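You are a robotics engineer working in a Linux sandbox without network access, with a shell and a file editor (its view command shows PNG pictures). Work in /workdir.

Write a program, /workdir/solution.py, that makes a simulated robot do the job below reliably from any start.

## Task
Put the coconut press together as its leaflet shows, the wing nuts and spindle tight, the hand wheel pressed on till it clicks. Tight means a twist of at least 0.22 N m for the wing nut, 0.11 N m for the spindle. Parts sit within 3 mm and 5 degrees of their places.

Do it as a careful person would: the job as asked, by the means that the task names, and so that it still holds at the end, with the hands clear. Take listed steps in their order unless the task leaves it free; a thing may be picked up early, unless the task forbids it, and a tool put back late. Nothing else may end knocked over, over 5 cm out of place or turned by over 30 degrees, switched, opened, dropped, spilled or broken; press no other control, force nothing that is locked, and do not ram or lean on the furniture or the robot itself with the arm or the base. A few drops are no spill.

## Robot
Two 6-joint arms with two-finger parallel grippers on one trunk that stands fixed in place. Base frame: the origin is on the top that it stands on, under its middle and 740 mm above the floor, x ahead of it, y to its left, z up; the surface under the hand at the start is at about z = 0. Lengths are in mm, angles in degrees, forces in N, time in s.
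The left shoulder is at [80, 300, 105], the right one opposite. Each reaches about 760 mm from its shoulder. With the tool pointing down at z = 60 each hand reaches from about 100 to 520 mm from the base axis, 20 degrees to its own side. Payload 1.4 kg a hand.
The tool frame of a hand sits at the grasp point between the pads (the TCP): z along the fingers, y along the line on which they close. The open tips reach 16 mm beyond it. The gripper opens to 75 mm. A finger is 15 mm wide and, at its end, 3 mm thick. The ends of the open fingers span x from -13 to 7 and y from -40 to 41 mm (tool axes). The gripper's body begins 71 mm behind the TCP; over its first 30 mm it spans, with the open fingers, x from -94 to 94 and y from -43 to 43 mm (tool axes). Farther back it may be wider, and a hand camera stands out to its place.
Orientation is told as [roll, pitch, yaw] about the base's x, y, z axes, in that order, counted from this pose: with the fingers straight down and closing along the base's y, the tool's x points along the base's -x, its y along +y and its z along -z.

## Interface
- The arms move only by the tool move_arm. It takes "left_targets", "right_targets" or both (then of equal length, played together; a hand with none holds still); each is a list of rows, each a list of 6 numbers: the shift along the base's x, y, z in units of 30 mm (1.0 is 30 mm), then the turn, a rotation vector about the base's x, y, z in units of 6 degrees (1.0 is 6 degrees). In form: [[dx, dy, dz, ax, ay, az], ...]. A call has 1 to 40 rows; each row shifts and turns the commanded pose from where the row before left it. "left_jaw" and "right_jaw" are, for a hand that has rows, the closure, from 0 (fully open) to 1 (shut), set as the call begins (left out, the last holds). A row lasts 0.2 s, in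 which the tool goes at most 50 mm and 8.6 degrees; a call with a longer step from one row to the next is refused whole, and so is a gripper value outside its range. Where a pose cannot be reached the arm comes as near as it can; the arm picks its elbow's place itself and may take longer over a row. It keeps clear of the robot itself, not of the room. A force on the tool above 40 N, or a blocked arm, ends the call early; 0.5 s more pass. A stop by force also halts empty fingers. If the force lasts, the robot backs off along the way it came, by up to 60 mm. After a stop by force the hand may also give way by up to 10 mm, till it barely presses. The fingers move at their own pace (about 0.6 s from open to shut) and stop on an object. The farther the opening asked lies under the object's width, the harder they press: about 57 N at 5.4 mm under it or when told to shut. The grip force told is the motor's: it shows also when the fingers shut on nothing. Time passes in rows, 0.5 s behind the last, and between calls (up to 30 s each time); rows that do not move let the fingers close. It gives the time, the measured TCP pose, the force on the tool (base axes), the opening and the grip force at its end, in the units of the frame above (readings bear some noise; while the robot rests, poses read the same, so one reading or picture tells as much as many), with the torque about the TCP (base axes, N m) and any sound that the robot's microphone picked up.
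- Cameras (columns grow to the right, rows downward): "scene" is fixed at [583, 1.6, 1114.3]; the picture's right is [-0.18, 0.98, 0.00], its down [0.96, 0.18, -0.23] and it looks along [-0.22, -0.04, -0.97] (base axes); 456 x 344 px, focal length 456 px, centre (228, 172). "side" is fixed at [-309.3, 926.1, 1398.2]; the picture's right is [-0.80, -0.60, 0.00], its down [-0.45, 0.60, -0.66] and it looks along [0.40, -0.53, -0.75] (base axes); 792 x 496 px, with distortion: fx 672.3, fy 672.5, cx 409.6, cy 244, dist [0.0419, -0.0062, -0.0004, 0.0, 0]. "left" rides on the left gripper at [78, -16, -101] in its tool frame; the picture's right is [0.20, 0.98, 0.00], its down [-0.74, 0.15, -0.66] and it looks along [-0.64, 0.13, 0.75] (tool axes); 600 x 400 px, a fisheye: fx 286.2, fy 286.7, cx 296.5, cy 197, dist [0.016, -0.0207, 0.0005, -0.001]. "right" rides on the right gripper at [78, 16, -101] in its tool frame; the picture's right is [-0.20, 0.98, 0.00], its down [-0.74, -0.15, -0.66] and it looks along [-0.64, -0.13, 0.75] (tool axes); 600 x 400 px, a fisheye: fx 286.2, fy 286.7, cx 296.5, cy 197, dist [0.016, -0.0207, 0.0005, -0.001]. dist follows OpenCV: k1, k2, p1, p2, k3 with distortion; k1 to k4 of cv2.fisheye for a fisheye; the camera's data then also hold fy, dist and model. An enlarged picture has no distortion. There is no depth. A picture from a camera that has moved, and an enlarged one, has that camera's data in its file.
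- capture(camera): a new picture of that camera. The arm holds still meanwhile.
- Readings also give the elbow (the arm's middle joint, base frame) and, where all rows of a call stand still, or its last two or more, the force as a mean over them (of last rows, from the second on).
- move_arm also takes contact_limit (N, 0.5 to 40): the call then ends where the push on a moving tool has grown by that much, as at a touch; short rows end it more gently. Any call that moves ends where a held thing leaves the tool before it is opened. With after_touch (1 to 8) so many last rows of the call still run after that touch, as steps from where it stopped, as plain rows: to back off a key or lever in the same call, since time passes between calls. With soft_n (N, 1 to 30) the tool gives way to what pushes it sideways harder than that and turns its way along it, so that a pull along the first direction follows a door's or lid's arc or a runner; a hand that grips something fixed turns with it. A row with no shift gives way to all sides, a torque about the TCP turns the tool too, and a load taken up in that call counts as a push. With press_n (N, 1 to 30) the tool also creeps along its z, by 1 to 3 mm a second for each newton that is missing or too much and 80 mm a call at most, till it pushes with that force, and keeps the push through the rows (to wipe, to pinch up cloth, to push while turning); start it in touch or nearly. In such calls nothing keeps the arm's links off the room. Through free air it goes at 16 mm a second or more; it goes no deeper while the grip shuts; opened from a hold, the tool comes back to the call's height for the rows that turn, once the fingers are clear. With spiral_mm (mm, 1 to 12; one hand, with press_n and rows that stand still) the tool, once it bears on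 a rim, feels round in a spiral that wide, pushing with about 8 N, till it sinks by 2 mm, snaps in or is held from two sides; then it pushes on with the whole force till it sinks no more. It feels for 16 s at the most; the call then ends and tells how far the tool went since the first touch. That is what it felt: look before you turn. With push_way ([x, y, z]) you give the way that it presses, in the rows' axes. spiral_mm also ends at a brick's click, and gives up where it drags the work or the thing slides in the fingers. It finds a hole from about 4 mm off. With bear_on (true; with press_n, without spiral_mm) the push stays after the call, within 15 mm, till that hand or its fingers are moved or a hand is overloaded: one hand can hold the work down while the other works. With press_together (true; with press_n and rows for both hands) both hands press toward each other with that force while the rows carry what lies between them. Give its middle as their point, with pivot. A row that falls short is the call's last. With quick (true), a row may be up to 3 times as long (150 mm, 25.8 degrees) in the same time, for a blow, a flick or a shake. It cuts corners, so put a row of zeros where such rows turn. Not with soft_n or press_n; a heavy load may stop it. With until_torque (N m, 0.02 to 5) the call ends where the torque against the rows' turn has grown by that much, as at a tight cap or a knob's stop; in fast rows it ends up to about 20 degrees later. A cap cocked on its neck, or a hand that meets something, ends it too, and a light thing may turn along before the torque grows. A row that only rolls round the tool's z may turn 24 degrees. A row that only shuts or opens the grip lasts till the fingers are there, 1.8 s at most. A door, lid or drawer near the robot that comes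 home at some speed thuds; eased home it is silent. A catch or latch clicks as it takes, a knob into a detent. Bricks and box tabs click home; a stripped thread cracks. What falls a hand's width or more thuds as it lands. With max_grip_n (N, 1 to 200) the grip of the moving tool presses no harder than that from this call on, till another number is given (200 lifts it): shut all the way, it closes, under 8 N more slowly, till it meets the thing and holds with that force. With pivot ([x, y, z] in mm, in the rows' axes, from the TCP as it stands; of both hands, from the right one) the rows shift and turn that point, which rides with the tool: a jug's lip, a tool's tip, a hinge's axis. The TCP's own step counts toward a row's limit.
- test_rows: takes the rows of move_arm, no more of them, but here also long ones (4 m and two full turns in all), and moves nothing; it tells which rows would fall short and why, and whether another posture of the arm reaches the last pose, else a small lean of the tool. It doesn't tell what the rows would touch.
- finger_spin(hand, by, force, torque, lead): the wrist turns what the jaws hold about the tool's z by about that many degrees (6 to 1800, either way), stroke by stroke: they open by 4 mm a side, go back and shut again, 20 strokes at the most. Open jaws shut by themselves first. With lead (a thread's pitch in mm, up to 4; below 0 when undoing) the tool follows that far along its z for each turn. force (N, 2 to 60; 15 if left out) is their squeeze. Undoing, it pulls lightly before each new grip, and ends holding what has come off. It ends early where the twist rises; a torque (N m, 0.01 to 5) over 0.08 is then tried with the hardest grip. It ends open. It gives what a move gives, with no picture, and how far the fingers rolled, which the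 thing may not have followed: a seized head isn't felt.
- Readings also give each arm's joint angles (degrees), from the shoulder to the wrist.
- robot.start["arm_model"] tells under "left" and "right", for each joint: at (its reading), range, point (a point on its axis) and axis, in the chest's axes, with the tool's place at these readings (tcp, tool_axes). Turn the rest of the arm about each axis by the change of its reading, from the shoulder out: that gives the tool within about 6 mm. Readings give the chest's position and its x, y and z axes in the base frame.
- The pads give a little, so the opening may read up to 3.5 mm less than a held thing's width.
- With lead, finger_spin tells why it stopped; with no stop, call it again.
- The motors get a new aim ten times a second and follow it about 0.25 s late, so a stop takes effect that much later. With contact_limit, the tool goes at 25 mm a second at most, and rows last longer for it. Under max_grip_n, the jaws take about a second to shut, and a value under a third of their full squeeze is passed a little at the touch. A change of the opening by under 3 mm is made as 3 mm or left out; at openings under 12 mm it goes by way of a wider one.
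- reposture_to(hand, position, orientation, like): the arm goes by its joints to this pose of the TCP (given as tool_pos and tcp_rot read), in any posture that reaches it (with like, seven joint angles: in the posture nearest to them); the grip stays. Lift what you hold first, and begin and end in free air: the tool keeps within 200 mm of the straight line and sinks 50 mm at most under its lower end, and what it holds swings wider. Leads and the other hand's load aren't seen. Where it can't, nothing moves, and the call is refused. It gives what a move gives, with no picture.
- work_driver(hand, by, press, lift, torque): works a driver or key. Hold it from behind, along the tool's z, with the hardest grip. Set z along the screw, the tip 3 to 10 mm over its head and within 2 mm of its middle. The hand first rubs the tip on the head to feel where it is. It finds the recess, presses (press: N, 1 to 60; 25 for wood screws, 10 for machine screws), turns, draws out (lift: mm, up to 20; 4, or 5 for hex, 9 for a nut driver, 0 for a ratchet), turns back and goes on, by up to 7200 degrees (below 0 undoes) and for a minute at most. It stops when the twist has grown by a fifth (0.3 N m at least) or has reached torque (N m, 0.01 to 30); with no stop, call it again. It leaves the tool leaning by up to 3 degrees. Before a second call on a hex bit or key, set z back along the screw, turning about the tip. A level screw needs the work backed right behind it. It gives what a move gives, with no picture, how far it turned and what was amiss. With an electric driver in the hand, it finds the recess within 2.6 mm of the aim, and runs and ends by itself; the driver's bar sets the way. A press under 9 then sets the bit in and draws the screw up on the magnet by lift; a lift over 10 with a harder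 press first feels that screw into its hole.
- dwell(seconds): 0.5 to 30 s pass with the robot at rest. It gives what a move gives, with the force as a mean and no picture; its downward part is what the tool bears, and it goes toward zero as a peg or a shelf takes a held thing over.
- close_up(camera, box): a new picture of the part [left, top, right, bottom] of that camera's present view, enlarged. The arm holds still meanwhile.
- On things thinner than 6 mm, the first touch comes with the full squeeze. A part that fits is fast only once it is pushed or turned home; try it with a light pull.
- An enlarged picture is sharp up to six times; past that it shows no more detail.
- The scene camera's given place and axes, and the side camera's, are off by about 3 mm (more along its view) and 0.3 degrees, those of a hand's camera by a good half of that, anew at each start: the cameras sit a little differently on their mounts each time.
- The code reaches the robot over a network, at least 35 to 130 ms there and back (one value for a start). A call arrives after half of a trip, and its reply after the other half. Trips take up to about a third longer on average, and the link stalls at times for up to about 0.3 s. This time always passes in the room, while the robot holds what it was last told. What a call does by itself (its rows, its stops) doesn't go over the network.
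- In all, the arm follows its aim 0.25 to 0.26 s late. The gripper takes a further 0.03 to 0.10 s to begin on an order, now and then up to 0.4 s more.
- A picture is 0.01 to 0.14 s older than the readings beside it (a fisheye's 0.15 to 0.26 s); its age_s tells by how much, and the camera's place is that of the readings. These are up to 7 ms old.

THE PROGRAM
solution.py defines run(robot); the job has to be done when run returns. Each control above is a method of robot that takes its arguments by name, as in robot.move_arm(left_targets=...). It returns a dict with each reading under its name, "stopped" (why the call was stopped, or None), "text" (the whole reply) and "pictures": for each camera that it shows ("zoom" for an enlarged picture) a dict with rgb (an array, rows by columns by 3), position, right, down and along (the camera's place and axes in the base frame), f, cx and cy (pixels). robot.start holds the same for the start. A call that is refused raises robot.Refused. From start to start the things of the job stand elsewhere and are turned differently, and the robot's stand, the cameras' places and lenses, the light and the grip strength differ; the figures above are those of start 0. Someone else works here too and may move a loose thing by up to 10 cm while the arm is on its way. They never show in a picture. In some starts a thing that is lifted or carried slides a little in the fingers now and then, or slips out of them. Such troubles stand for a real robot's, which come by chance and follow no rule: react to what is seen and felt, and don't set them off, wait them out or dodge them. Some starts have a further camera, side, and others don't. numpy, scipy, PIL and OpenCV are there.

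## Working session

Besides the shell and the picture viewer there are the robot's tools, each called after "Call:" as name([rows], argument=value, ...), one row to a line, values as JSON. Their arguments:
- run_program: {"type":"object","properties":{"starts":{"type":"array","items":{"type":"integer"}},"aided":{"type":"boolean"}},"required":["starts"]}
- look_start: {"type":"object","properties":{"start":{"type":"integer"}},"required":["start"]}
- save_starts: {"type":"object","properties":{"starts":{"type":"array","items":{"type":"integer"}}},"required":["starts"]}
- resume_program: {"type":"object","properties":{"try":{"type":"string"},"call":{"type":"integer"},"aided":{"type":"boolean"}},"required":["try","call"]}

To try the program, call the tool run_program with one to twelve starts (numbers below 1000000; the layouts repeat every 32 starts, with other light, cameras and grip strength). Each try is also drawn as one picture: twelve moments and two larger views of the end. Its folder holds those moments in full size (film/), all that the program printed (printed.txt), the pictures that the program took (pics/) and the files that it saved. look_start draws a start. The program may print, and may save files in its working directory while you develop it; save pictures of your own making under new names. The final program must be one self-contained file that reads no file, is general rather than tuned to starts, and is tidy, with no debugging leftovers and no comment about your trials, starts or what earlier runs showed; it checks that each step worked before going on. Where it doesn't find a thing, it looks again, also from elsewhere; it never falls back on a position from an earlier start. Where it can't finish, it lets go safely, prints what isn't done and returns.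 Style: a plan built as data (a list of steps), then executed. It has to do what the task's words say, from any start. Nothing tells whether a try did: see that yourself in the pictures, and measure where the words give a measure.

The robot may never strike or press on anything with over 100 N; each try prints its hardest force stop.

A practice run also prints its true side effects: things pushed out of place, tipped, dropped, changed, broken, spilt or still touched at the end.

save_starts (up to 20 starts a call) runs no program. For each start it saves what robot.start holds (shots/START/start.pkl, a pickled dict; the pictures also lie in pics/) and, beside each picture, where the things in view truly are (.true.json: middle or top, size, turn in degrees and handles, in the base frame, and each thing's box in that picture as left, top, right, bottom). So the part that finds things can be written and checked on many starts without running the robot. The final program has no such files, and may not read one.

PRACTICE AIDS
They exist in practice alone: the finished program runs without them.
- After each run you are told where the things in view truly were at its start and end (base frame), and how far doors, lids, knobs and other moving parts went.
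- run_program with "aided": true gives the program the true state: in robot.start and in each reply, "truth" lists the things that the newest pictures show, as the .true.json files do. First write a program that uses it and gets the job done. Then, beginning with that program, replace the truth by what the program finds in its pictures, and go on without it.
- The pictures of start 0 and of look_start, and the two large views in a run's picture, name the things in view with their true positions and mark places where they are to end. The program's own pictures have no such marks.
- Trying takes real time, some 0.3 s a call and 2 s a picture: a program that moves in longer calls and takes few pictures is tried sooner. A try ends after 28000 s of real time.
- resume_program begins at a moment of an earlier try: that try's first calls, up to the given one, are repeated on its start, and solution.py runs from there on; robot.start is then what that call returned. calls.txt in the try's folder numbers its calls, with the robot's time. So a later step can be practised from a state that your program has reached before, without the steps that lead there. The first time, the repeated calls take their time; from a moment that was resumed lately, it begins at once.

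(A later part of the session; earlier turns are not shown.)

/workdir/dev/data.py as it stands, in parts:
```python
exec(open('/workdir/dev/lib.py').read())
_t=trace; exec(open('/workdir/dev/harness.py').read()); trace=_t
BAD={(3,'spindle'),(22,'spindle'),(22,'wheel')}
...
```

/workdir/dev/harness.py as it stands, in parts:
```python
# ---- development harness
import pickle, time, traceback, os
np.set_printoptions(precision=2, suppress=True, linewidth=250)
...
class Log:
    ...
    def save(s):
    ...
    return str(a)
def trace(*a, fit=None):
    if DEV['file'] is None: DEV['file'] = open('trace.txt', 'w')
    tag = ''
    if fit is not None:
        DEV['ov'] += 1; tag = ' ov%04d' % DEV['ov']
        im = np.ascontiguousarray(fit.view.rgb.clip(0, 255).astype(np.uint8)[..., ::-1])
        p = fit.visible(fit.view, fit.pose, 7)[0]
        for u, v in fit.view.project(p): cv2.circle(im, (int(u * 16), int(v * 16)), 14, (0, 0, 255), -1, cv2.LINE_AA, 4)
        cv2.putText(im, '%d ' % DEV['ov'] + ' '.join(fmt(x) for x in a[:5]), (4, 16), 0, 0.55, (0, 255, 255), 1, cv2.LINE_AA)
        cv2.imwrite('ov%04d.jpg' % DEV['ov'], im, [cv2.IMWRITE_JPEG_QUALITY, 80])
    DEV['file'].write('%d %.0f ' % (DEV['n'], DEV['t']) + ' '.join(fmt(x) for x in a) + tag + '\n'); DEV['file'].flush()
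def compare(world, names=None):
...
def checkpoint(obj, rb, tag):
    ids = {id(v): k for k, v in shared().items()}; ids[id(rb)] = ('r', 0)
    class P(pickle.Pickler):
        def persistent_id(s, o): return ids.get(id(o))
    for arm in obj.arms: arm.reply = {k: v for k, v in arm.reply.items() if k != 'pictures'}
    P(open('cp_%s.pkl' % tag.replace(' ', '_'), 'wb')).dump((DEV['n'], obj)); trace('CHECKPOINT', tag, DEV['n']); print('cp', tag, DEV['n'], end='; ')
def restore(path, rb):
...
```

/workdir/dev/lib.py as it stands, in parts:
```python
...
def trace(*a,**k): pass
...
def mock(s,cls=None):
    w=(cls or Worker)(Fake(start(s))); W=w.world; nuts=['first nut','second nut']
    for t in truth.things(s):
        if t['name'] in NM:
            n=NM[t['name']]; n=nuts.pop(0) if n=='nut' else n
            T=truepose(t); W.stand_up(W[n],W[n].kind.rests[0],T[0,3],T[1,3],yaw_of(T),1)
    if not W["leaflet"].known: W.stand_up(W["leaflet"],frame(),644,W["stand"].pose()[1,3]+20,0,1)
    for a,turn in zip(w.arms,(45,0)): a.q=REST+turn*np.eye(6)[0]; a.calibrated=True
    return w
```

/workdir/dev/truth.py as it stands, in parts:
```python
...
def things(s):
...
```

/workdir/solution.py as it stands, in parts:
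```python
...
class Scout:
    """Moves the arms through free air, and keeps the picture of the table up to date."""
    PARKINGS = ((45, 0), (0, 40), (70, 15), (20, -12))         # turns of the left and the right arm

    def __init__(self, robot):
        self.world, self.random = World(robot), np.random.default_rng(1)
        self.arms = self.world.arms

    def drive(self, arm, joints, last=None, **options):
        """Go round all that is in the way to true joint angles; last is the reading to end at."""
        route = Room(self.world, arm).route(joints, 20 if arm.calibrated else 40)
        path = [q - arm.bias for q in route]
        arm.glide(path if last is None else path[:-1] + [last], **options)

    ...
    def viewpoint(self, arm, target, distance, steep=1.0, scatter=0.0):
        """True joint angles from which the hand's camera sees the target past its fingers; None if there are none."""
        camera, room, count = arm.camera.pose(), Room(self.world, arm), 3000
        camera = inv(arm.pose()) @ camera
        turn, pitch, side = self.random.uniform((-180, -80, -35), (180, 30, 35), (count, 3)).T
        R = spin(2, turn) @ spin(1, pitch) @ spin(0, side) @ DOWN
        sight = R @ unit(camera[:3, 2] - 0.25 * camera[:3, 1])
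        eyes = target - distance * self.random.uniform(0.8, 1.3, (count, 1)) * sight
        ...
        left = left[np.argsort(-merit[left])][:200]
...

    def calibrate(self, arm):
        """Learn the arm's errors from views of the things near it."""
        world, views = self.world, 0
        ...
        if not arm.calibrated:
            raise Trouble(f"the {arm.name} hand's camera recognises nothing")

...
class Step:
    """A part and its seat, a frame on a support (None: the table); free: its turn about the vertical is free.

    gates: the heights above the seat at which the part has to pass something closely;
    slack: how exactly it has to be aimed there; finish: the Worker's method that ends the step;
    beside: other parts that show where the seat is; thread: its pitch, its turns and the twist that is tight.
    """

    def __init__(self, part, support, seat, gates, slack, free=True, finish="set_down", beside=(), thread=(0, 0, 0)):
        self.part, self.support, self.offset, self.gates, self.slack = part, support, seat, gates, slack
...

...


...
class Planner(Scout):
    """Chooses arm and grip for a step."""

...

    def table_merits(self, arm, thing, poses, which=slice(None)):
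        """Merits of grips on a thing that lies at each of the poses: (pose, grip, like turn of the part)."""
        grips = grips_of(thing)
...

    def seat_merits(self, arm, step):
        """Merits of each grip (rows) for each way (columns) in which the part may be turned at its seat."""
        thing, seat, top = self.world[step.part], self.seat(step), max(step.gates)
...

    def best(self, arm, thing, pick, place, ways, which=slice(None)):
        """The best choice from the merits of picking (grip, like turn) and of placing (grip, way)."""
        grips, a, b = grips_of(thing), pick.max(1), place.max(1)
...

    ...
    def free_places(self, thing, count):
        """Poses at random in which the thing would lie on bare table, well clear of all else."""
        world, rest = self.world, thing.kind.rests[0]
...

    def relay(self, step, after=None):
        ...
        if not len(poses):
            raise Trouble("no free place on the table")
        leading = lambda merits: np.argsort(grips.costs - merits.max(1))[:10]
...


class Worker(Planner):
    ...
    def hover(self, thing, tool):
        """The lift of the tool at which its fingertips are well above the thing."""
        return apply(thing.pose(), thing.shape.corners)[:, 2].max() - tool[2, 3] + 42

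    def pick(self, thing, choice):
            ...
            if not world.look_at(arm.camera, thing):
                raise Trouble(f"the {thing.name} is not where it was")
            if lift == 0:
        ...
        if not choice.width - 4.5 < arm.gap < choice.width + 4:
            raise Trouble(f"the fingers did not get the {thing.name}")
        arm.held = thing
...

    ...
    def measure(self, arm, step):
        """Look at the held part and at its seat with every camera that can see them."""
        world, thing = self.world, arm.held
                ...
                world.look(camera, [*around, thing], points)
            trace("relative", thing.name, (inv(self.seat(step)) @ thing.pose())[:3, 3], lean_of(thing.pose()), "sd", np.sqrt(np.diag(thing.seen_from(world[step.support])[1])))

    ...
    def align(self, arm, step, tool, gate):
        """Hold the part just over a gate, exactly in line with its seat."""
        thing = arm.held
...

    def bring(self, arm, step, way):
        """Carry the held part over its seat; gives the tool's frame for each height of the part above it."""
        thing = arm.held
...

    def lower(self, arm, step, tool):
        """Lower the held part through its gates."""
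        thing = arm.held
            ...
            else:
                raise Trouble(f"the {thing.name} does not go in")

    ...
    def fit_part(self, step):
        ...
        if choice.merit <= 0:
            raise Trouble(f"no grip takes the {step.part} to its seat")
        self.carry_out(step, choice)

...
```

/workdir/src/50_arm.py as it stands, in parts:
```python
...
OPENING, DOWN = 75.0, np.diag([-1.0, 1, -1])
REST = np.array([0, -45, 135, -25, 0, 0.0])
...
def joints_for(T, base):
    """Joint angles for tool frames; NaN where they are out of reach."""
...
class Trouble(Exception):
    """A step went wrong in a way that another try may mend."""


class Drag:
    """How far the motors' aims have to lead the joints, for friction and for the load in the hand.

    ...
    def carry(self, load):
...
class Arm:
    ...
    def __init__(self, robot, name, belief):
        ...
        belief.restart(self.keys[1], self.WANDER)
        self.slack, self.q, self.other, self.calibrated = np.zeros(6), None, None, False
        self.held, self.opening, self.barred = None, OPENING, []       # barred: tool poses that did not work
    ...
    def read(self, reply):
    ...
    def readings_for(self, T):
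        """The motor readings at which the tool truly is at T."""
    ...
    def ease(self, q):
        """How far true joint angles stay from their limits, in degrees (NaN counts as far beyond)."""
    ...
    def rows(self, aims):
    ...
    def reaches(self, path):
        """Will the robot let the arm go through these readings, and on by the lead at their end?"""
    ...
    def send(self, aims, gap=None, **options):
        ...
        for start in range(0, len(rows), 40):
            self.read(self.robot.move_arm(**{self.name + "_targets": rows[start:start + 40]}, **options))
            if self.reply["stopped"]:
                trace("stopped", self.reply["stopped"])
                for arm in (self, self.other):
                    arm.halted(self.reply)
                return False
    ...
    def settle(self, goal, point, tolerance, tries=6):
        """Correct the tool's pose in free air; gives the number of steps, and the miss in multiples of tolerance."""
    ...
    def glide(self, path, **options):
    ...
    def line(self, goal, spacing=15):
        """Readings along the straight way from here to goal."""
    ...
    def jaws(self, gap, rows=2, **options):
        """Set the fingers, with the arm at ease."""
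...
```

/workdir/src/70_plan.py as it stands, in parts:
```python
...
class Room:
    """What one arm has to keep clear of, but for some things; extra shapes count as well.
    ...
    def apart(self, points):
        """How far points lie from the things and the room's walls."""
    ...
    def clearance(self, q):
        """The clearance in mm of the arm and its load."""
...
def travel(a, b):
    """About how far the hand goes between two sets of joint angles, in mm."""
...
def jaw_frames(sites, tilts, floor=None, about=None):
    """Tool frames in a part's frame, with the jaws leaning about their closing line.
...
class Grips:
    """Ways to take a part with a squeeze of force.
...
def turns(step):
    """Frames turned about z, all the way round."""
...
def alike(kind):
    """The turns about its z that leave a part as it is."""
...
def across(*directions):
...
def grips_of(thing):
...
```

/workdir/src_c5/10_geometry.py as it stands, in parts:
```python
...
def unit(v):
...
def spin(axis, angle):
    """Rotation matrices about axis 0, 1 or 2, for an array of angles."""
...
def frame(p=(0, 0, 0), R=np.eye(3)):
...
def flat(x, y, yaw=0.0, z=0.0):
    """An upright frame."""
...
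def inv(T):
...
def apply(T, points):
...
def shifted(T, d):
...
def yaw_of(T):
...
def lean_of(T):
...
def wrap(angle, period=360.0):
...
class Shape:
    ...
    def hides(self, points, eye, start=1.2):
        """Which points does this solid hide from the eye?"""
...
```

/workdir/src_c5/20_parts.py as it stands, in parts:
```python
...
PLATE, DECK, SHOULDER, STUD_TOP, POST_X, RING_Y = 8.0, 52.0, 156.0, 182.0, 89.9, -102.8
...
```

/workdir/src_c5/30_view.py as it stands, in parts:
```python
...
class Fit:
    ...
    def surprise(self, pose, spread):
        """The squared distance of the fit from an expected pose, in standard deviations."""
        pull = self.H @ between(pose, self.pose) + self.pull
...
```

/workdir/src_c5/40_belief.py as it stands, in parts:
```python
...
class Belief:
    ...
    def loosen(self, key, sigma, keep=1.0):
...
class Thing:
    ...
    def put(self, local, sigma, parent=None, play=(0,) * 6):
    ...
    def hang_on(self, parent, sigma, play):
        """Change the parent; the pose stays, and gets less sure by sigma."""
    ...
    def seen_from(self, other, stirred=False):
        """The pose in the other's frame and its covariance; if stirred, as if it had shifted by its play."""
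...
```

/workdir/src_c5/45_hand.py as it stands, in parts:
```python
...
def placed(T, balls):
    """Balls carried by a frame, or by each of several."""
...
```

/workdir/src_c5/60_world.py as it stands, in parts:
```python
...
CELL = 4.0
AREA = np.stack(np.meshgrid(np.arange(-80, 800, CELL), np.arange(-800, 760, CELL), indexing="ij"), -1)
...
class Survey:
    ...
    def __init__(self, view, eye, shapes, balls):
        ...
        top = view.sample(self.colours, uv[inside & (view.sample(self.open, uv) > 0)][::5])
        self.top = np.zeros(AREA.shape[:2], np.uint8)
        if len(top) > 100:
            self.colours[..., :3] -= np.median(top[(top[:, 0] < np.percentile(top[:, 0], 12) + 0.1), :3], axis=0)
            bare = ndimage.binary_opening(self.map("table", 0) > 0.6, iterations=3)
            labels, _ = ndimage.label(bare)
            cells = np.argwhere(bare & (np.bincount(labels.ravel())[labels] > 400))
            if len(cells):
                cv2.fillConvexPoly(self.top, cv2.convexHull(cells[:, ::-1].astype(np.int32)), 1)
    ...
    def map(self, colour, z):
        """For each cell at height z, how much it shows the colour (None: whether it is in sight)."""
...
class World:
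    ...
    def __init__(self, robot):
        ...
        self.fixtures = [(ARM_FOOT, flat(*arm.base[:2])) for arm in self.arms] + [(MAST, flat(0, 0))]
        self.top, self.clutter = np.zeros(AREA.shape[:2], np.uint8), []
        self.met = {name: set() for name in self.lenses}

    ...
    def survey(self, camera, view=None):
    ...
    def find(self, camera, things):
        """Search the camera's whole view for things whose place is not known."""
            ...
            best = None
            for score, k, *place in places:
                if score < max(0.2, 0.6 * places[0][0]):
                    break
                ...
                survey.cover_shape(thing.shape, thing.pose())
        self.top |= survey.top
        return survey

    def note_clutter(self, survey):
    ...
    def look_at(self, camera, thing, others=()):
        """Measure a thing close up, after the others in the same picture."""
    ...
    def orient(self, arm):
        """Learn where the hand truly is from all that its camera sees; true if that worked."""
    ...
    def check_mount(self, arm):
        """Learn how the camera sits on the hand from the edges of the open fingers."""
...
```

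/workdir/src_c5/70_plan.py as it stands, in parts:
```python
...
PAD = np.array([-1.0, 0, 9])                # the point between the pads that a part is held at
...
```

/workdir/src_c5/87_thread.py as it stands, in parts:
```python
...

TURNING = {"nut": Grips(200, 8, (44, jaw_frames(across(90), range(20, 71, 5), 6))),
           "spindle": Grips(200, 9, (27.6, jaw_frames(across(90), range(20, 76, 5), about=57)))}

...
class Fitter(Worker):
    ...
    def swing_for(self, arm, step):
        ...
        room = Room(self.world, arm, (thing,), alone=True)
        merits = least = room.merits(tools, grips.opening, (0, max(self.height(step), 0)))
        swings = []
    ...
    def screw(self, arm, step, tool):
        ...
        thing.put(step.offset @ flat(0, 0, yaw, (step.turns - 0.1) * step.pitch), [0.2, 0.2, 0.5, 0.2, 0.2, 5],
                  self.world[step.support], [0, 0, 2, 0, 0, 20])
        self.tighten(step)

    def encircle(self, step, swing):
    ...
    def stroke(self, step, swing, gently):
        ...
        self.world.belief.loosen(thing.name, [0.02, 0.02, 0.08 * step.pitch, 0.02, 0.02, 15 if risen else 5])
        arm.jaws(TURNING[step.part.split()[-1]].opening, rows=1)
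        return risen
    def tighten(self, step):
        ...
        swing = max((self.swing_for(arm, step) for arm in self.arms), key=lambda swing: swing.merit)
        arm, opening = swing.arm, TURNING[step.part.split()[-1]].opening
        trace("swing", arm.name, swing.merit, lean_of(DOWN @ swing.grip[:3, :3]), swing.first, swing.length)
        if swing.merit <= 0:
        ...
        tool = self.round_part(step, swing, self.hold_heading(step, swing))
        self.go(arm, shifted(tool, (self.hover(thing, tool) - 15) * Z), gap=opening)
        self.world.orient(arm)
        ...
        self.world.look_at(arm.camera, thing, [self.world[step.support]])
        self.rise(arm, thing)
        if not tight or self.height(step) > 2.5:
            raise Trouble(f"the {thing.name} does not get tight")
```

```bash
cd /workdir && cat > src/80_moves.py <<'E'
# ---------------------------------------------------------------- getting about, and finding things

class Scout:
    """Moves the arms through free air, and keeps the picture of the table up to date."""
    PARKINGS = ((45, 0), (0, 40), (70, 15), (20, -12))         # turns of the left and the right arm

    def __init__(self, robot):
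        self.world, self.random = World(robot), np.random.default_rng(1)
        self.arms = self.world.arms

    def drive(self, arm, joints, last=None, **options):
        """Go round all that is in the way to true joint angles; last is the reading to end at."""
        route = Room(self.world, arm).route(joints, 20 if arm.calibrated else 40)
        path = [q - arm.bias for q in route]
        arm.glide(path if last is None else path[:-1] + [last], **options)

    def go(self, arm, goal, **options):
        self.drive(arm, joints_for(goal, arm.base), arm.readings_for(goal), **options)

    def rise(self, arm, least):
        """Go straight up by least, and farther until the hand is clear, as far as the arm reaches."""
        lifts = np.arange(5.0, 125, 5)
        q = joints_for(shifted(arm.pose(), np.outer(lifts, Z)), arm.base)
        count = np.argmin(np.r_[arm.ease(q) > 1, False])
        if count:
            clear = Room(self.world, arm).clearance(q[:count])
            enough = (lifts[:count] >= least) & (clear > min(12, clear.max() - 2))
            arm.glide(arm.line(shifted(arm.pose(), lifts[enough.argmax() if enough.any() else count - 1] * Z)), pace=12)

    def park(self, arm, turn=None):
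        turn = self.PARKINGS[0][self.arms.index(arm)] if turn is None else turn
        rest = REST + turn * np.eye(6)[0]
        if travel(arm.q + arm.bias, rest) > 60:
            self.drive(arm, rest, pace=46)

    def clear_for(self, arm):
        self.park(arm.other)

    def viewpoint(self, arm, target, distance, steep):
        """True joint angles from which the hand's camera sees the target past its fingers; None if there are none."""
        camera, room, count = inv(arm.pose()) @ arm.camera.pose(), Room(self.world, arm, alone=True), 3000
        turn, pitch, side = self.random.uniform((-180, -80, -35), (180, 30, 35), (count, 3)).T
        R = spin(2, turn) @ spin(1, pitch) @ spin(0, side) @ DOWN
        sight = R @ unit(camera[:3, 2] - 0.25 * camera[:3, 1])
        eyes = target - distance * self.random.uniform(0.8, 1.3, (count, 1)) * sight
        q = joints_for(frame(eyes - R @ camera[:3, 3], R), arm.base)
        merit = -steep * sight[:, 2] - travel(q, arm.q) / 5000
        left = np.flatnonzero((arm.ease(q) > 8) & (sight[:, 2] < -0.4))
        left = left[np.argsort(-merit[left])][:200]
        for k in left[room.clearance(q[left]) > (30 if arm.calibrated else 55)] if len(left) else ():
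            if not any(shape.hides(apply(back, [target - 60 * sight[k]]), apply(back, eyes[k]))[0]
                       for shape, back, _ in room.shapes):
                return q[k]
        return None

    def face(self, target, distance, steep=1.0, arms=None):
        """Turn the camera of the nearest hand that can on a point; gives that arm, or None."""
        for arm in arms or sorted(self.arms, key=lambda arm: np.linalg.norm(arm.base - target)):
            q = self.viewpoint(arm, target, distance, steep) if arms or arm.calibrated else None
            if q is not None:
                self.clear_for(arm)
                self.drive(arm, q, gap=OPENING)
                return arm
        return None

    def calibrate(self, arm):
        """Learn the arm's errors from views of the things near it."""
        world, views = self.world, 0
        places = sorted((thing.pose()[:3, 3] for thing in world.things.values() if thing.known),
                        key=lambda p: np.linalg.norm(p - arm.base - [300, 0, -100]))
        for target in [(world["stand"].pose()[:3, 3] + places[0]) / 2, *places[:5]]:
            if views < 2 and self.face(target, 330, arms=[arm]) and world.orient(arm):
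                arm.calibrated, views = True, views + 1
                trace("calibrated", arm.name, arm.bias)
        if not arm.calibrated:
            raise Trouble(f"the {arm.name} hand's camera recognises nothing")

    def missing(self):
        return [thing for thing in self.world.things.values() if not thing.known]

    def sweep(self):
        """Search the fixed cameras' views for what is missing, with the arms parked this way and that."""
        world = self.world
        for turns_ in self.PARKINGS:
            for arm, turn in zip(self.arms, turns_):
                self.park(arm, turn)
            for camera in world.fixed:
                world.find(camera, self.missing())
                for thing in world.things.values():
                    if thing.known and thing not in world.met[camera.name] and world.look_at(camera, thing):
                        world.met[camera.name].add(thing)
            if not self.missing():
                break

    def explore(self):
        """Search with a hand's camera where a missing thing is likeliest to be."""
        world = self.world
        within = np.min([np.linalg.norm(AREA - arm.base[:2], axis=2) for arm in self.arms], axis=0) < 720
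        hope = ndimage.gaussian_filter(world.hope * world.top * within, 10)
        target = AREA[np.unravel_index(hope.argmax(), hope.shape)]
        world.hope[np.linalg.norm(AREA - target, axis=2) < 70] *= 0.3
        arm = self.face(np.r_[target, 0], 310)
        trace("explore", target, arm and arm.name, [thing.name for thing in self.missing()])
        if arm:
            world.orient(arm)
            world.find(arm.camera, self.missing())

    def search(self, thing):
        for look in [self.explore] * 3 + [self.sweep] + [self.explore] * 12:
            look()
            if thing.known:
                return
        raise Trouble(f"the {thing.name} is not to be found")

    def recheck(self, thing):
        """Look at a thing from new sides; forget its place if it is not there."""
        world = self.world
        for steep in (1.0, 0.0):
            arm = self.face(apply(thing.pose(), thing.shape.centre), 230, steep)
            if arm and world.orient(arm) and world.look_at(arm.camera, thing):
                return
        world.lose(thing)

    def begin(self):
        """Find the things, and learn the errors of cameras and arms."""
        world = self.world
        for arm in self.arms:
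            world.check_mount(arm)
        world.find(world.fixed[0], [world["stand"], world["leaflet"]])
        self.sweep()
        if not world["stand"].known:
            raise Trouble("the stand is not to be found")
        for arm in self.arms:
            self.calibrate(arm)
        for _ in range(8):
            if self.missing():
                self.explore()
E
python3 - <<'E'
def sub(f,a,b,n=1):
    s=open(f).read(); assert s.count(a)>=1,(f,a); open(f,'w').write(s.replace(a,b) if n==0 else s.replace(a,b,n))
f='src/60_world.py'
sub(f,"        self.top = np.zeros(AREA.shape[:2], np.uint8)\n        if len(top)","        self.top, self.bare = np.zeros((2, *AREA.shape[:2]), np.uint8)\n        if len(top)")
sub(f,'''            bare = ndimage.binary_opening(self.map("table", 0) > 0.6, iterations=3)
            labels, _ = ndimage.label(bare)
            cells = np.argwhere(bare & (np.bincount(labels.ravel())[labels] > 400))
''','''            labels, _ = ndimage.label(ndimage.binary_opening(self.map("table", 0) > 0.6, iterations=3))
            self.bare[:] = (labels > 0) & (np.bincount(labels.ravel())[labels] > 400)
            cells = np.argwhere(self.bare)
''')
sub(f,"        self.top, self.clutter = np.zeros(AREA.shape[:2], np.uint8), []\n",
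"        self.top, self.bare = np.zeros((2, *AREA.shape[:2]), np.uint8)\n        self.hope = np.ones(AREA.shape[:2])         # where a missing thing may be\n        self.clutter, self.refuted = [], []\n")
sub(f,'''            for score, k, *place in places:
                if score < max(0.2''','''            if camera in self.fixed:
                places = [place for place in places if all(kind is not thing.kind or np.hypot(*(at - place[2:4])) > 30
                                                           for kind, at in self.refuted)]
            for score, k, *place in places:
                if score < max(0.2''')
sub(f,'''        self.top |= survey.top
        return survey
''','''        if camera in self.fixed:
            self.top |= survey.top
        near = np.linalg.norm(AREA - camera.pose()[:2, 3], axis=2) < (2000 if camera in self.fixed else 330)
        self.bare |= survey.bare * near
        self.hope *= 1 - 0.8 * near * survey.map(None, 0)

    def lose(self, thing):
        """Forget a thing's place; it is likeliest to be near there."""
        at = apply(thing.pose(), thing.shape.centre)[:2]
        self.refuted.append((thing.kind, at))
        self.hope = 0.03 + np.exp(-(np.linalg.norm(AREA - at, axis=2) / 130) ** 2)
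        thing.local = thing.parent = None
''')
f='src/87_thread.py'
sub(f,'''TURNING = {"nut": Grips(200, 8, (44, jaw_frames(across(90), range(20, 71, 5), 6))),
           "spindle": Grips(200, 9, (27.6, jaw_frames(across(90), range(20, 76, 5), about=57)))}''',
'''TURNING = {"nut": Grips(200, (0, 44, 8, jaw_frames(across(90), range(20, 71, 5), 6))),
           "spindle": Grips(200, (0, 27.6, 9, jaw_frames(across(90), range(20, 76, 5), about=57)))}''')
sub(f,"room.merits(tools, grips.opening, (0,","room.merits(tools, grips.openings[0], (0,")
sub(f,'''        arm.jaws(TURNING[step.part.split()[-1]].opening, rows=1)''','''        arm.jaws(arm.opening, rows=1)''')
sub(f,'''        arm, opening = swing.arm, TURNING[step.part.split()[-1]].opening
''','''        arm = swing.arm
        arm.opening = TURNING[step.part.split()[-1]].openings[0]
''')
sub(f,"gap=opening)","gap=arm.opening)")
sub(f,'''                  self.world[step.support], [0, 0, 2, 0, 0, 20])
        self.tighten(step)
''','''                  self.world[step.support], [0, 0, 2, 0, 0, 20])
''')
sub(f,"        self.rise(arm, thing)\n","        self.rise(arm, 20)\n")
E
cat > src/85_skills.py <<'E'
# ---------------------------------------------------------------- picking and placing

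class Step:
    """A part and its seat, a frame on a support (None: the table); free: its turn about the vertical is free.

    gates: the heights above the seat at which the part has to pass something closely;
    slack: how exactly it has to be aimed there; leeway: how far it may be set toward the middle of the stand;
    finish: the Worker's method that ends the step; beside: other parts that show where the seat is;
    thread: its pitch, its turns and the twist that is tight.
    """

    def __init__(self, part, support, seat, gates, slack, leeway=0.0, free=True, finish="set_down", beside=(),
                 thread=(0, 0, 0)):
        self.part, self.support, self.offset, self.gates = part, support, seat, gates
        self.slack, self.leeway, self.free, self.finish, self.beside = slack, leeway, free, finish, beside
        self.pitch, self.turns, self.torque = thread

    def tolerance(self, thing):
        lean = np.clip(100 / thing.shape.radius, 1, 2)
        turn = 8 if self.free else np.degrees(self.slack / thing.shape.radius) + 0.2
        return [self.slack, self.slack, 2.5, lean, lean, turn]


Choice = collections.namedtuple("Choice", "merit arm grip width opening way")


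class Planner(Scout):
    """Chooses arm and grip for a step."""

    def seat(self, step):
        if not step.support:
            return step.offset
        seat = self.world[step.support].pose() @ step.offset
        inward = (self.world["stand"].pose() - seat)[:3, 3] * [1, 1, 0]
        return shifted(seat, unit(inward) * min(np.linalg.norm(inward), step.leeway))

    def table_merits(self, arm, thing, poses, which=slice(None)):
        """Merits of grips on a thing that lies at each of the poses: (pose, grip, like turn of the part)."""
        grips = grips_of(thing)
        tools = poses[:, None, None] @ alike(thing.kind) @ grips.frames[which, None]
        room = Room(self.world, arm, (thing,), [(thing.shape, poses[0])] if len(poses) == 1 else [], True)
        merits, level = np.full(tools.shape[:3], -1.0), np.abs(tools[..., 2, 1]) < 0.14
        gaps = np.broadcast_to(grips.openings[which, None], merits.shape)
        merits[level] = room.merits(tools[level], gaps[level], (0, 22, 55))
        return merits

    def seat_merits(self, arm, step):
        """Merits of each grip (rows) for each way (columns) in which the part may be turned at its seat."""
        thing, seat, top = self.world[step.part], self.seat(step), max(step.gates)
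        grips, ways = grips_of(thing), turns(15) if step.free else alike(thing.kind)
        room = Room(self.world, arm, (thing,), [] if step.free else [(thing.shape, seat)], True)
        lifts = (top - 5, top + 22) if step.pitch else (0, top / 2 + 6, top + 22)
        merits = room.merits(seat @ ways @ grips.frames[:, None], grips.openings[:, None], lifts)
        if step.pitch:
            merits = np.min([np.roll(merits, k, 1) for k in range(4)], axis=0)
        return merits, ways

    def best(self, arm, thing, pick, place, ways, which=slice(None)):
        """The best choice from the merits of picking (grip, like turn) and of placing (grip, way)."""
        grips, a, b = grips_of(thing), pick.max(1), place.max(1)
        merit = np.where(np.minimum(a, b) > 0, np.minimum(a, b) + 0.2 * (a + b) - grips.costs[which] + 1.5, 0)
        g = merit.argmax()
        like = alike(thing.kind)[pick[g].argmax()]
        return Choice(merit[g], arm, like @ grips.frames[which][g], grips.widths[which][g], grips.openings[which][g],
                      ways[place[g].argmax()] @ inv(like))

    def choose(self, step):
        thing = self.world[step.part]
        return max((self.best(arm, thing, self.table_merits(arm, thing, thing.pose()[None])[0],
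                              *self.seat_merits(arm, step)) for arm in self.arms), key=lambda choice: choice.merit)

    def free_places(self, thing, count):
        """Poses at random in which the thing would lie on bare table, well clear of all else."""
        world, rest = self.world, thing.kind.rests[0]
        cells = AREA[(ndimage.distance_transform_edt(world.top) * CELL > 45) & (world.bare > 0)]
        cells = cells[np.min([np.linalg.norm(cells - arm.base[:2], axis=1) for arm in self.arms], axis=0) < 470]
        cells = cells[self.random.integers(len(cells), size=40 * count)]
        poses = frame(np.c_[cells, np.zeros(len(cells))], spin(2, self.random.uniform(0, 360, len(cells)))) @ rest
        skin = thing.shape.skin[::len(thing.shape.skin) // 60 + 1]
        balls = placed(poses, np.c_[skin, np.zeros(len(skin))])
        bare = ndimage.map_coordinates(world.bare, np.moveaxis(balls[..., :2] - AREA[0, 0], -1, 0) / CELL, order=0)
        clear = Room(world, self.arms[0], (thing,)).apart(balls[..., :3].reshape(-1, 3)).reshape(len(poses), -1)
        poses = poses[(clear.min(1) > 22) & bare.all(1)][:count]
        if not len(poses):
            raise Trouble("no free place on the table")
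        return poses

    def onward(self, step, poses):
        """For each pose on the table, the merit of the best grip that takes the part from there to its seat."""
        thing, best = self.world[step.part], np.zeros(len(poses))
        for arm in self.arms:
            place = self.seat_merits(arm, step)[0]
            which = leading(thing, place)
            merits = np.minimum(self.table_merits(arm, thing, poses, which).max(2), place[which].max(1))
            best = np.maximum(best, (merits - 0.5 * grips_of(thing).costs[which]).max(1, initial=0))
        return best

    def relay(self, step):
        """The choice that best takes the part to a better place on the table, and the step to that place."""
        thing, found = self.world[step.part], []
        poses = self.free_places(thing, 250)
        onward = self.onward(step, poses)
        order = np.argsort(-onward)[:60]
        for arm in self.arms:
            pick = self.table_merits(arm, thing, thing.pose()[None])[0]
            which = leading(thing, pick)
            for k, place in zip(order, self.table_merits(arm, thing, poses[order], which)) if which else ():
                choice = self.best(arm, thing, pick[which], place, alike(thing.kind), which)
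                found.append((choice._replace(merit=choice.merit and choice.merit + onward[k] - 1.3), poses[k]))
        choice, pose = max(found, key=lambda entry: entry[0].merit, default=(Choice(0, *[None] * 5), None))
        return choice, Step(step.part, None, pose, (0,), 4, free=False)


def leading(thing, merits):
    """The numbers of the best few grips."""
    return [g for g in np.argsort(grips_of(thing).costs - merits.max(1) + 9 * (merits.max(1) <= 0))[:10]
            if merits[g].max() > 0]


class Worker(Planner):
    IN_HAND = [3, 1, 3, 3, 5, 3]

    def hover(self, thing, tool):
        """The lift of the tool at which its fingertips are well above the thing."""
        return apply(thing.pose(), thing.shape.corners)[:, 2].max() - tool[2, 3] + 42

    def pick(self, thing, choice):
        world, arm = self.world, choice.arm
        tool = lambda lift: shifted(thing.pose() @ choice.grip, lift * Z)
        high, arm.opening = self.hover(thing, tool(0)), choice.opening
        arm.barred.append(tool(0))
        self.go(arm, tool(high), gap=arm.opening)
        world.orient(arm)
        for lift in (high - 20, 0):
            if not world.look_at(arm.camera, thing):
                raise Trouble(f"the {thing.name} is not where it was")
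            if lift == 0:
                arm.settle(tool(high - 20), PAD, [3, 3, 6, 3, 3, 3], 3)
            elif not arm.reaches(arm.line(tool(-1))):
                raise Trouble(f"the arm may not go to the {thing.name} this way")
            arm.glide(arm.line(tool(lift)), pace=10)
        world.look_at(arm.camera, thing)
        if arm.settle(tool(0), PAD, [1.6, 1.6, 1.4, 2.5, 2.5, 3], 4)[1] > 2.2:
            raise Trouble(f"the fingers do not get round the {thing.name}")
        arm.jaws(0, rows=7, max_grip_n=grips_of(thing).force)
        trace("gripped", thing.name, arm.gap, arm.squeeze)
        if not choice.width - 4.5 < arm.gap < choice.width + 4:
            raise Trouble(f"the fingers did not get the {thing.name}")
        arm.held = thing
        arm.drag.carry(min(thing.shape.radius / 350, 0.2))
        thing.hang_on(arm, [0.8, 1.2, 0.8, 1.5, 1.5, 1.5], self.IN_HAND)
        self.rise(arm, 35)
        self.check_hold(arm)
        arm.barred.pop()

    def check_hold(self, arm):
        thing = arm.held
        self.world.belief.loosen(thing.name, [0.1, 0.05, 0.1, 0.1, 0.2, 0.1])
        if not self.world.look_at(arm.camera, thing):
            raise Trouble(f"the {thing.name} is not in the hand as it was")
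        trace("hold", thing.name, arm.gap, arm.squeeze, self.world.belief[thing.name])

    def measure(self, arm, step):
        """Look at the held part and at its seat with every camera that can see them."""
        world, thing = self.world, arm.held
        self.check_hold(arm)
        if step.support:
            around = [world[name] for name in (step.support, *step.beside)]
            points = np.vstack([apply(T, thing.shape.corners * [1.25, 1.25, 1]) for T in (thing.pose(), self.seat(step))])
            world.look(arm.camera, around, points)
            for camera in world.fixed:
                world.look(camera, [*around, thing], points)
            trace("relative", thing.name, (inv(self.seat(step)) @ thing.pose())[:3, 3], lean_of(thing.pose()), "sd", np.sqrt(np.diag(thing.seen_from(world[step.support])[1])))

    def height(self, step):
        return self.world[step.part].pose()[2, 3] - self.seat(step)[2, 3]

    def misfit(self, step):
        """How far the part is from its seat, or from its thread, in multiples of what will do."""
        thing = self.world[step.part]
        T = inv(self.seat(step)) @ thing.pose()
        turn = 0 if step.free else wrap(yaw_of(T), 360 / thing.kind.fold)
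        return max(np.hypot(*T[:2, 3]) / 2.4, (T[2, 3] - step.turns * step.pitch) / 2.4, -T[2, 3] / 4,
                   lean_of(T) / 4, abs(turn) / 4)

    def align(self, arm, step, tool, gate):
        """Hold the part just over a gate, exactly in line with its seat."""
        thing = arm.held
        arm.glide(arm.line(tool(gate + 4)), pace=8, free=gate == step.gates[0])
        for _ in range(3):
            self.measure(arm, step)
            foot = (inv(arm.pose()) @ thing.pose())[:3, 3]
            if not arm.settle(tool(gate + 4), foot, step.tolerance(thing))[0]:
                break

    def bring(self, arm, step, way):
        """Carry the held part over its seat; gives the tool's frame for each height of the part above it."""
        thing = arm.held
        tool = lambda lift: shifted(self.seat(step) @ way @ inv(thing.pose()) @ arm.pose(), lift * Z)
        self.go(arm, tool(step.gates[0] + 22))
        self.world.orient(arm)
        self.measure(arm, step)
        self.align(arm, step, tool, step.gates[0])
        return tool

    def lower(self, arm, step, tool):
        """Lower the held part through its gates."""
        thing = arm.held
        for gate in step.gates:
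            for attempt in range(5):
                if attempt or gate != step.gates[0]:
                    self.align(arm, step, tool, gate)
                arm.glide(arm.line(tool(max(gate - 7, -2))), pace=5, free=False)
                self.check_hold(arm)
                trace("gate", gate, self.height(step), arm.force, (inv(self.seat(step)) @ thing.pose())[:2, 3])
                if self.height(step) < gate - 3:
                    break
            else:
                raise Trouble(f"the {thing.name} does not go in")

    def set_down(self, arm, step, tool):
        thing, world = arm.held, self.world
        if step.support:
            self.lower(arm, step, tool)
        for _ in range(20):
            goal = max(self.height(step) - 12, -2.5)
            arm.glide(arm.line(tool(goal)), pace=5, free=False, still=2)
            trace("down", goal, self.height(step), arm.force, (inv(self.seat(step)) @ thing.pose())[:2, 3])
            if goal <= -2.5 or self.height(step) > goal + 8:
                break
        self.measure(arm, step)
        if self.height(step) > 5:
            raise Trouble(f"the {thing.name} does not go down")
        self.release(arm, world["stand"] if step.support else None)
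        seen = [world.look_at(camera, thing, [world[step.support]] if step.support else [])
                for camera in (arm.camera, *world.fixed)]
        trace("placed", thing.name, seen, (inv(self.seat(step)) @ thing.pose())[:3, 3], lean_of(thing.pose()), "in stand", (inv(world["stand"].pose()) @ thing.pose())[:3, 3])
        if not any(seen):
            raise Trouble(f"the {thing.name} is not where it was put")

    def release(self, arm, parent):
        arm.held.hang_on(parent, [0.7, 0.7, 0.7, 0.7, 0.7, 1], [2, 2, 2, 2, 2, 2])
        arm.held = None
        self.let_go(arm)

    def let_go(self, arm):
        arm.jaws(arm.opening, rows=3)
        arm.drag.carry(0)
        self.rise(arm, 20)

    def carry_out(self, step, choice):
        trace("choose", step.part, step.support, choice.arm.name, choice.merit, choice.width, lean_of(DOWN @ choice.grip[:3, :3]), self.seat(step)[:3, 3])
        self.clear_for(choice.arm)
        self.pick(self.world[step.part], choice)
        getattr(self, step.finish)(choice.arm, step, self.bring(choice.arm, step, choice.way))

    def take_to_seat(self, step):
        """Take the part to its seat, by way of a better place on the table where no good grip does it at once."""
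        choice = self.choose(step)
        for count in range(3):
            if choice.merit > (0 if count else 1.6):
                break
            first, relay = self.relay(step)
            if first.merit <= (choice.merit and choice.merit + 0.25):
                break
            self.carry_out(relay, first)
            choice = self.choose(step)
        if choice.merit <= 0:
            for arm in self.arms:
                arm.barred.clear()
            raise Trouble(f"no grip takes the {step.part} to its seat")
        self.carry_out(step, choice)

    def lay_down(self, arm, step):
        """Put the held part on a free place on the table."""
        thing = arm.held
        poses, ways = self.free_places(thing, 150), alike(thing.kind)
        tools = poses[:, None] @ ways @ inv(thing.pose()) @ arm.pose()
        merits = Room(self.world, arm, alone=True).merits(tools, arm.opening, (0, 22, 55))
        worth = np.where(merits > 0, merits + self.onward(step, poses)[:, None] - np.abs(tools[..., 2, 1]), -9)
        k, way = np.unravel_index(worth.argmax(), worth.shape)
        aside = Step(step.part, None, poses[k], (0,), 4, free=False)
        self.rise(arm, 10)
        self.set_down(arm, aside, self.bring(arm, aside, ways[way]))

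    def unload(self, arm, step):
        """Be rid of the held part: let go of it at its seat or lay it down, if it is still in the hand."""
        world, thing = self.world, arm.held
        thing.play = 2.5 * np.array(self.IN_HAND)
        if not world.look_at(arm.camera, thing) and arm.gap < 6:
            arm.held, T = None, inv(self.seat(step)) @ thing.pose()
            if np.hypot(*T[:2, 3]) < 40:
                thing.put(step.offset @ flat(0, 0, yaw_of(T), step.turns * step.pitch), [1] * 6,
                          world[step.support], [3, 3, 4, 4, 4, 10])
            else:
                world.lose(thing)
            self.let_go(arm)
        elif self.misfit(step) < 1:
            self.release(arm, world["stand"])
        else:
            self.lay_down(arm, step)

    def recover(self, step):
        """After trouble: get the hands empty and clear, and see where the part is."""
        thing = self.world[step.part]
        for arm in self.arms:
            if arm.held:
                self.unload(arm, step)
            elif Room(self.world, arm).clearance(joints_for(arm.pose(), arm.base)) < 12:
                self.let_go(arm)
        if thing.known:
            self.recheck(thing)
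E
cat > src/90_main.py <<'E'
# ---------------------------------------------------------------- the job

PLAN = [
    Step("beaker", "stand", flat(0, RING_Y, z=PLATE), (44, 6), 0.7),
    Step("pan", "stand", flat(0, 0, z=DECK), (12,), 0.8, free=False),
    Step("sieve", "pan", flat(0, 0, z=4.2), (8,), 0.8),
    Step("bag", "sieve", flat(0, 0, z=4.7), (16,), 0.7, 0.3, beside=("pan",)),
    Step("cylinder", "pan", flat(0, 0, z=4.1), (70, 9), 0.8, 0.5, beside=("bag",)),
    Step("piston", "cylinder", flat(0, 0, z=51), (37,), 0.7, 0.6),
    Step("crossbar", "stand", flat(0, 0, z=SHOULDER), (26,), 0.6, free=False),
    Step("first nut", "stand", flat(POST_X, 0, z=SHOULDER + 12), (14,), 0.5, finish="screw", thread=(1.5, 6, 0.22)),
    Step("second nut", "stand", flat(-POST_X, 0, z=SHOULDER + 12), (14,), 0.5, finish="screw", thread=(1.5, 6, 0.22)),
    Step("spindle", "crossbar", flat(0, 0, z=0.6), (21.5,), 0.6, finish="screw", thread=(5, 4, 0.11)),
    Step("wheel", "spindle", flat(0, 0, z=63.7), (11,), 0.6, finish="press_on"),
]


class Job(Fitter):
    ATTEMPTS = 7

    def attempt(self, step):
        thing = self.world[step.part]
        if not thing.known:
            self.search(thing)
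        if self.misfit(step) > 1:
            self.take_to_seat(step)
            if self.misfit(step) > 1:
                raise Trouble(f"the {thing.name} does not sit right")
        if step.pitch:
            self.tighten(step)

    def do(self, step):
        """Carry out a step, trying again after trouble; true if it is done."""
        for count in range(self.ATTEMPTS):
            try:
                if count:
                    self.recover(step)
                self.attempt(step)
                return True
            except MISHAPS as trouble:
                print(f"{step.part}: {trouble}")
                trace("TROUBLE", step.part, trouble, where=True)
        return False

    def stand_down(self, step):
        """Leave the hands empty and clear of the work."""
        for arm in self.arms:
            actions = [lambda: arm.held and self.unload(arm, step)] * 2
            for action in (*actions, lambda: arm.held or self.let_go(arm), lambda: self.park(arm)):
                try:
                    action()
                except MISHAPS as trouble:
                    print(f"{arm.name} arm: {trouble}")
E
python3 - <<'E'
def sub(f,a,b,n=1):
    s=open(f).read(); assert s.count(a)>=1,(f,a); open(f,'w').write(s.replace(a,b) if n==0 else s.replace(a,b,n))
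f='/workdir/src/50_arm.py'
sub(f,'''    """A step went wrong in a way that another try may mend."""
''','''    """A step went wrong in a way that another try may mend."""


MISHAPS = (Trouble, ValueError, np.linalg.LinAlgError)
''')
sub(f,'''            self.read(self.robot.move_arm(**{self.name + "_targets": rows[start:start + 40]}, **options))
''','''            try:
                self.read(self.robot.move_arm(**{self.name + "_targets": rows[start:start + 40]}, **options))
            except self.robot.Refused as refusal:
                raise Trouble(f"the robot refused a move: {refusal}")
''')
f='/workdir/dev/harness.py'
sub(f,"def trace(*a, fit=None):\n","def trace(*a, fit=None, where=False):\n    if where: a += (' < '.join('%s:%d' % (x.name, x.lineno) for x in traceback.extract_tb(sys.exc_info()[2])[::-1][:6]),)\n")
sub(f,"import pickle, time, traceback, os","import pickle, time, traceback, os, sys")
E
cat > dev/t_plan.py <<'E'
RESUME = None; STEPS = range(11); QUIET = True
def run(robot):
    rb = Log(robot); w = None
    try:
        names = [s.part for s in PLAN]; steps = [PLAN[k] for k in STEPS]; step = None
        if RESUME:
            w = restore('/workdir/runs/%s/cp_%s.pkl' % (RESUME[0], RESUME[1].replace(' ', '_')), rb); steps = [s for s in steps if names.index(s.part) >= names.index(RESUME[1])]
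        else:
            w = Job(rb); w.begin(); compare(w.world); checkpoint(w, rb, 'begun')
        for step in steps:
            checkpoint(w, rb, step.part); ok = w.do(step); compare(w.world, [step.part, 'stand'])
            if not ok: print('NOT DONE', step.part); break
        checkpoint(w, rb, 'end'); w.stand_down(step)
    except Exception: traceback.print_exc()
    finally: rb.save()
E
sed -i "s/; print('cp', tag, DEV\['n'\], end='; ')//" dev/harness.py
sed -i 's/w=(cls or Worker)/w=(cls or Job)/' dev/lib.py
dev/mk.sh dev/t_plan.py "STEPS=[]"; cat src/00_head.py
```

```text
import collections
import copy
import functools
import itertools

import cv2
import numpy as np
from scipy import ndimage
from scipy.sparse.csgraph import dijkstra
from scipy.spatial import ConvexHull
```

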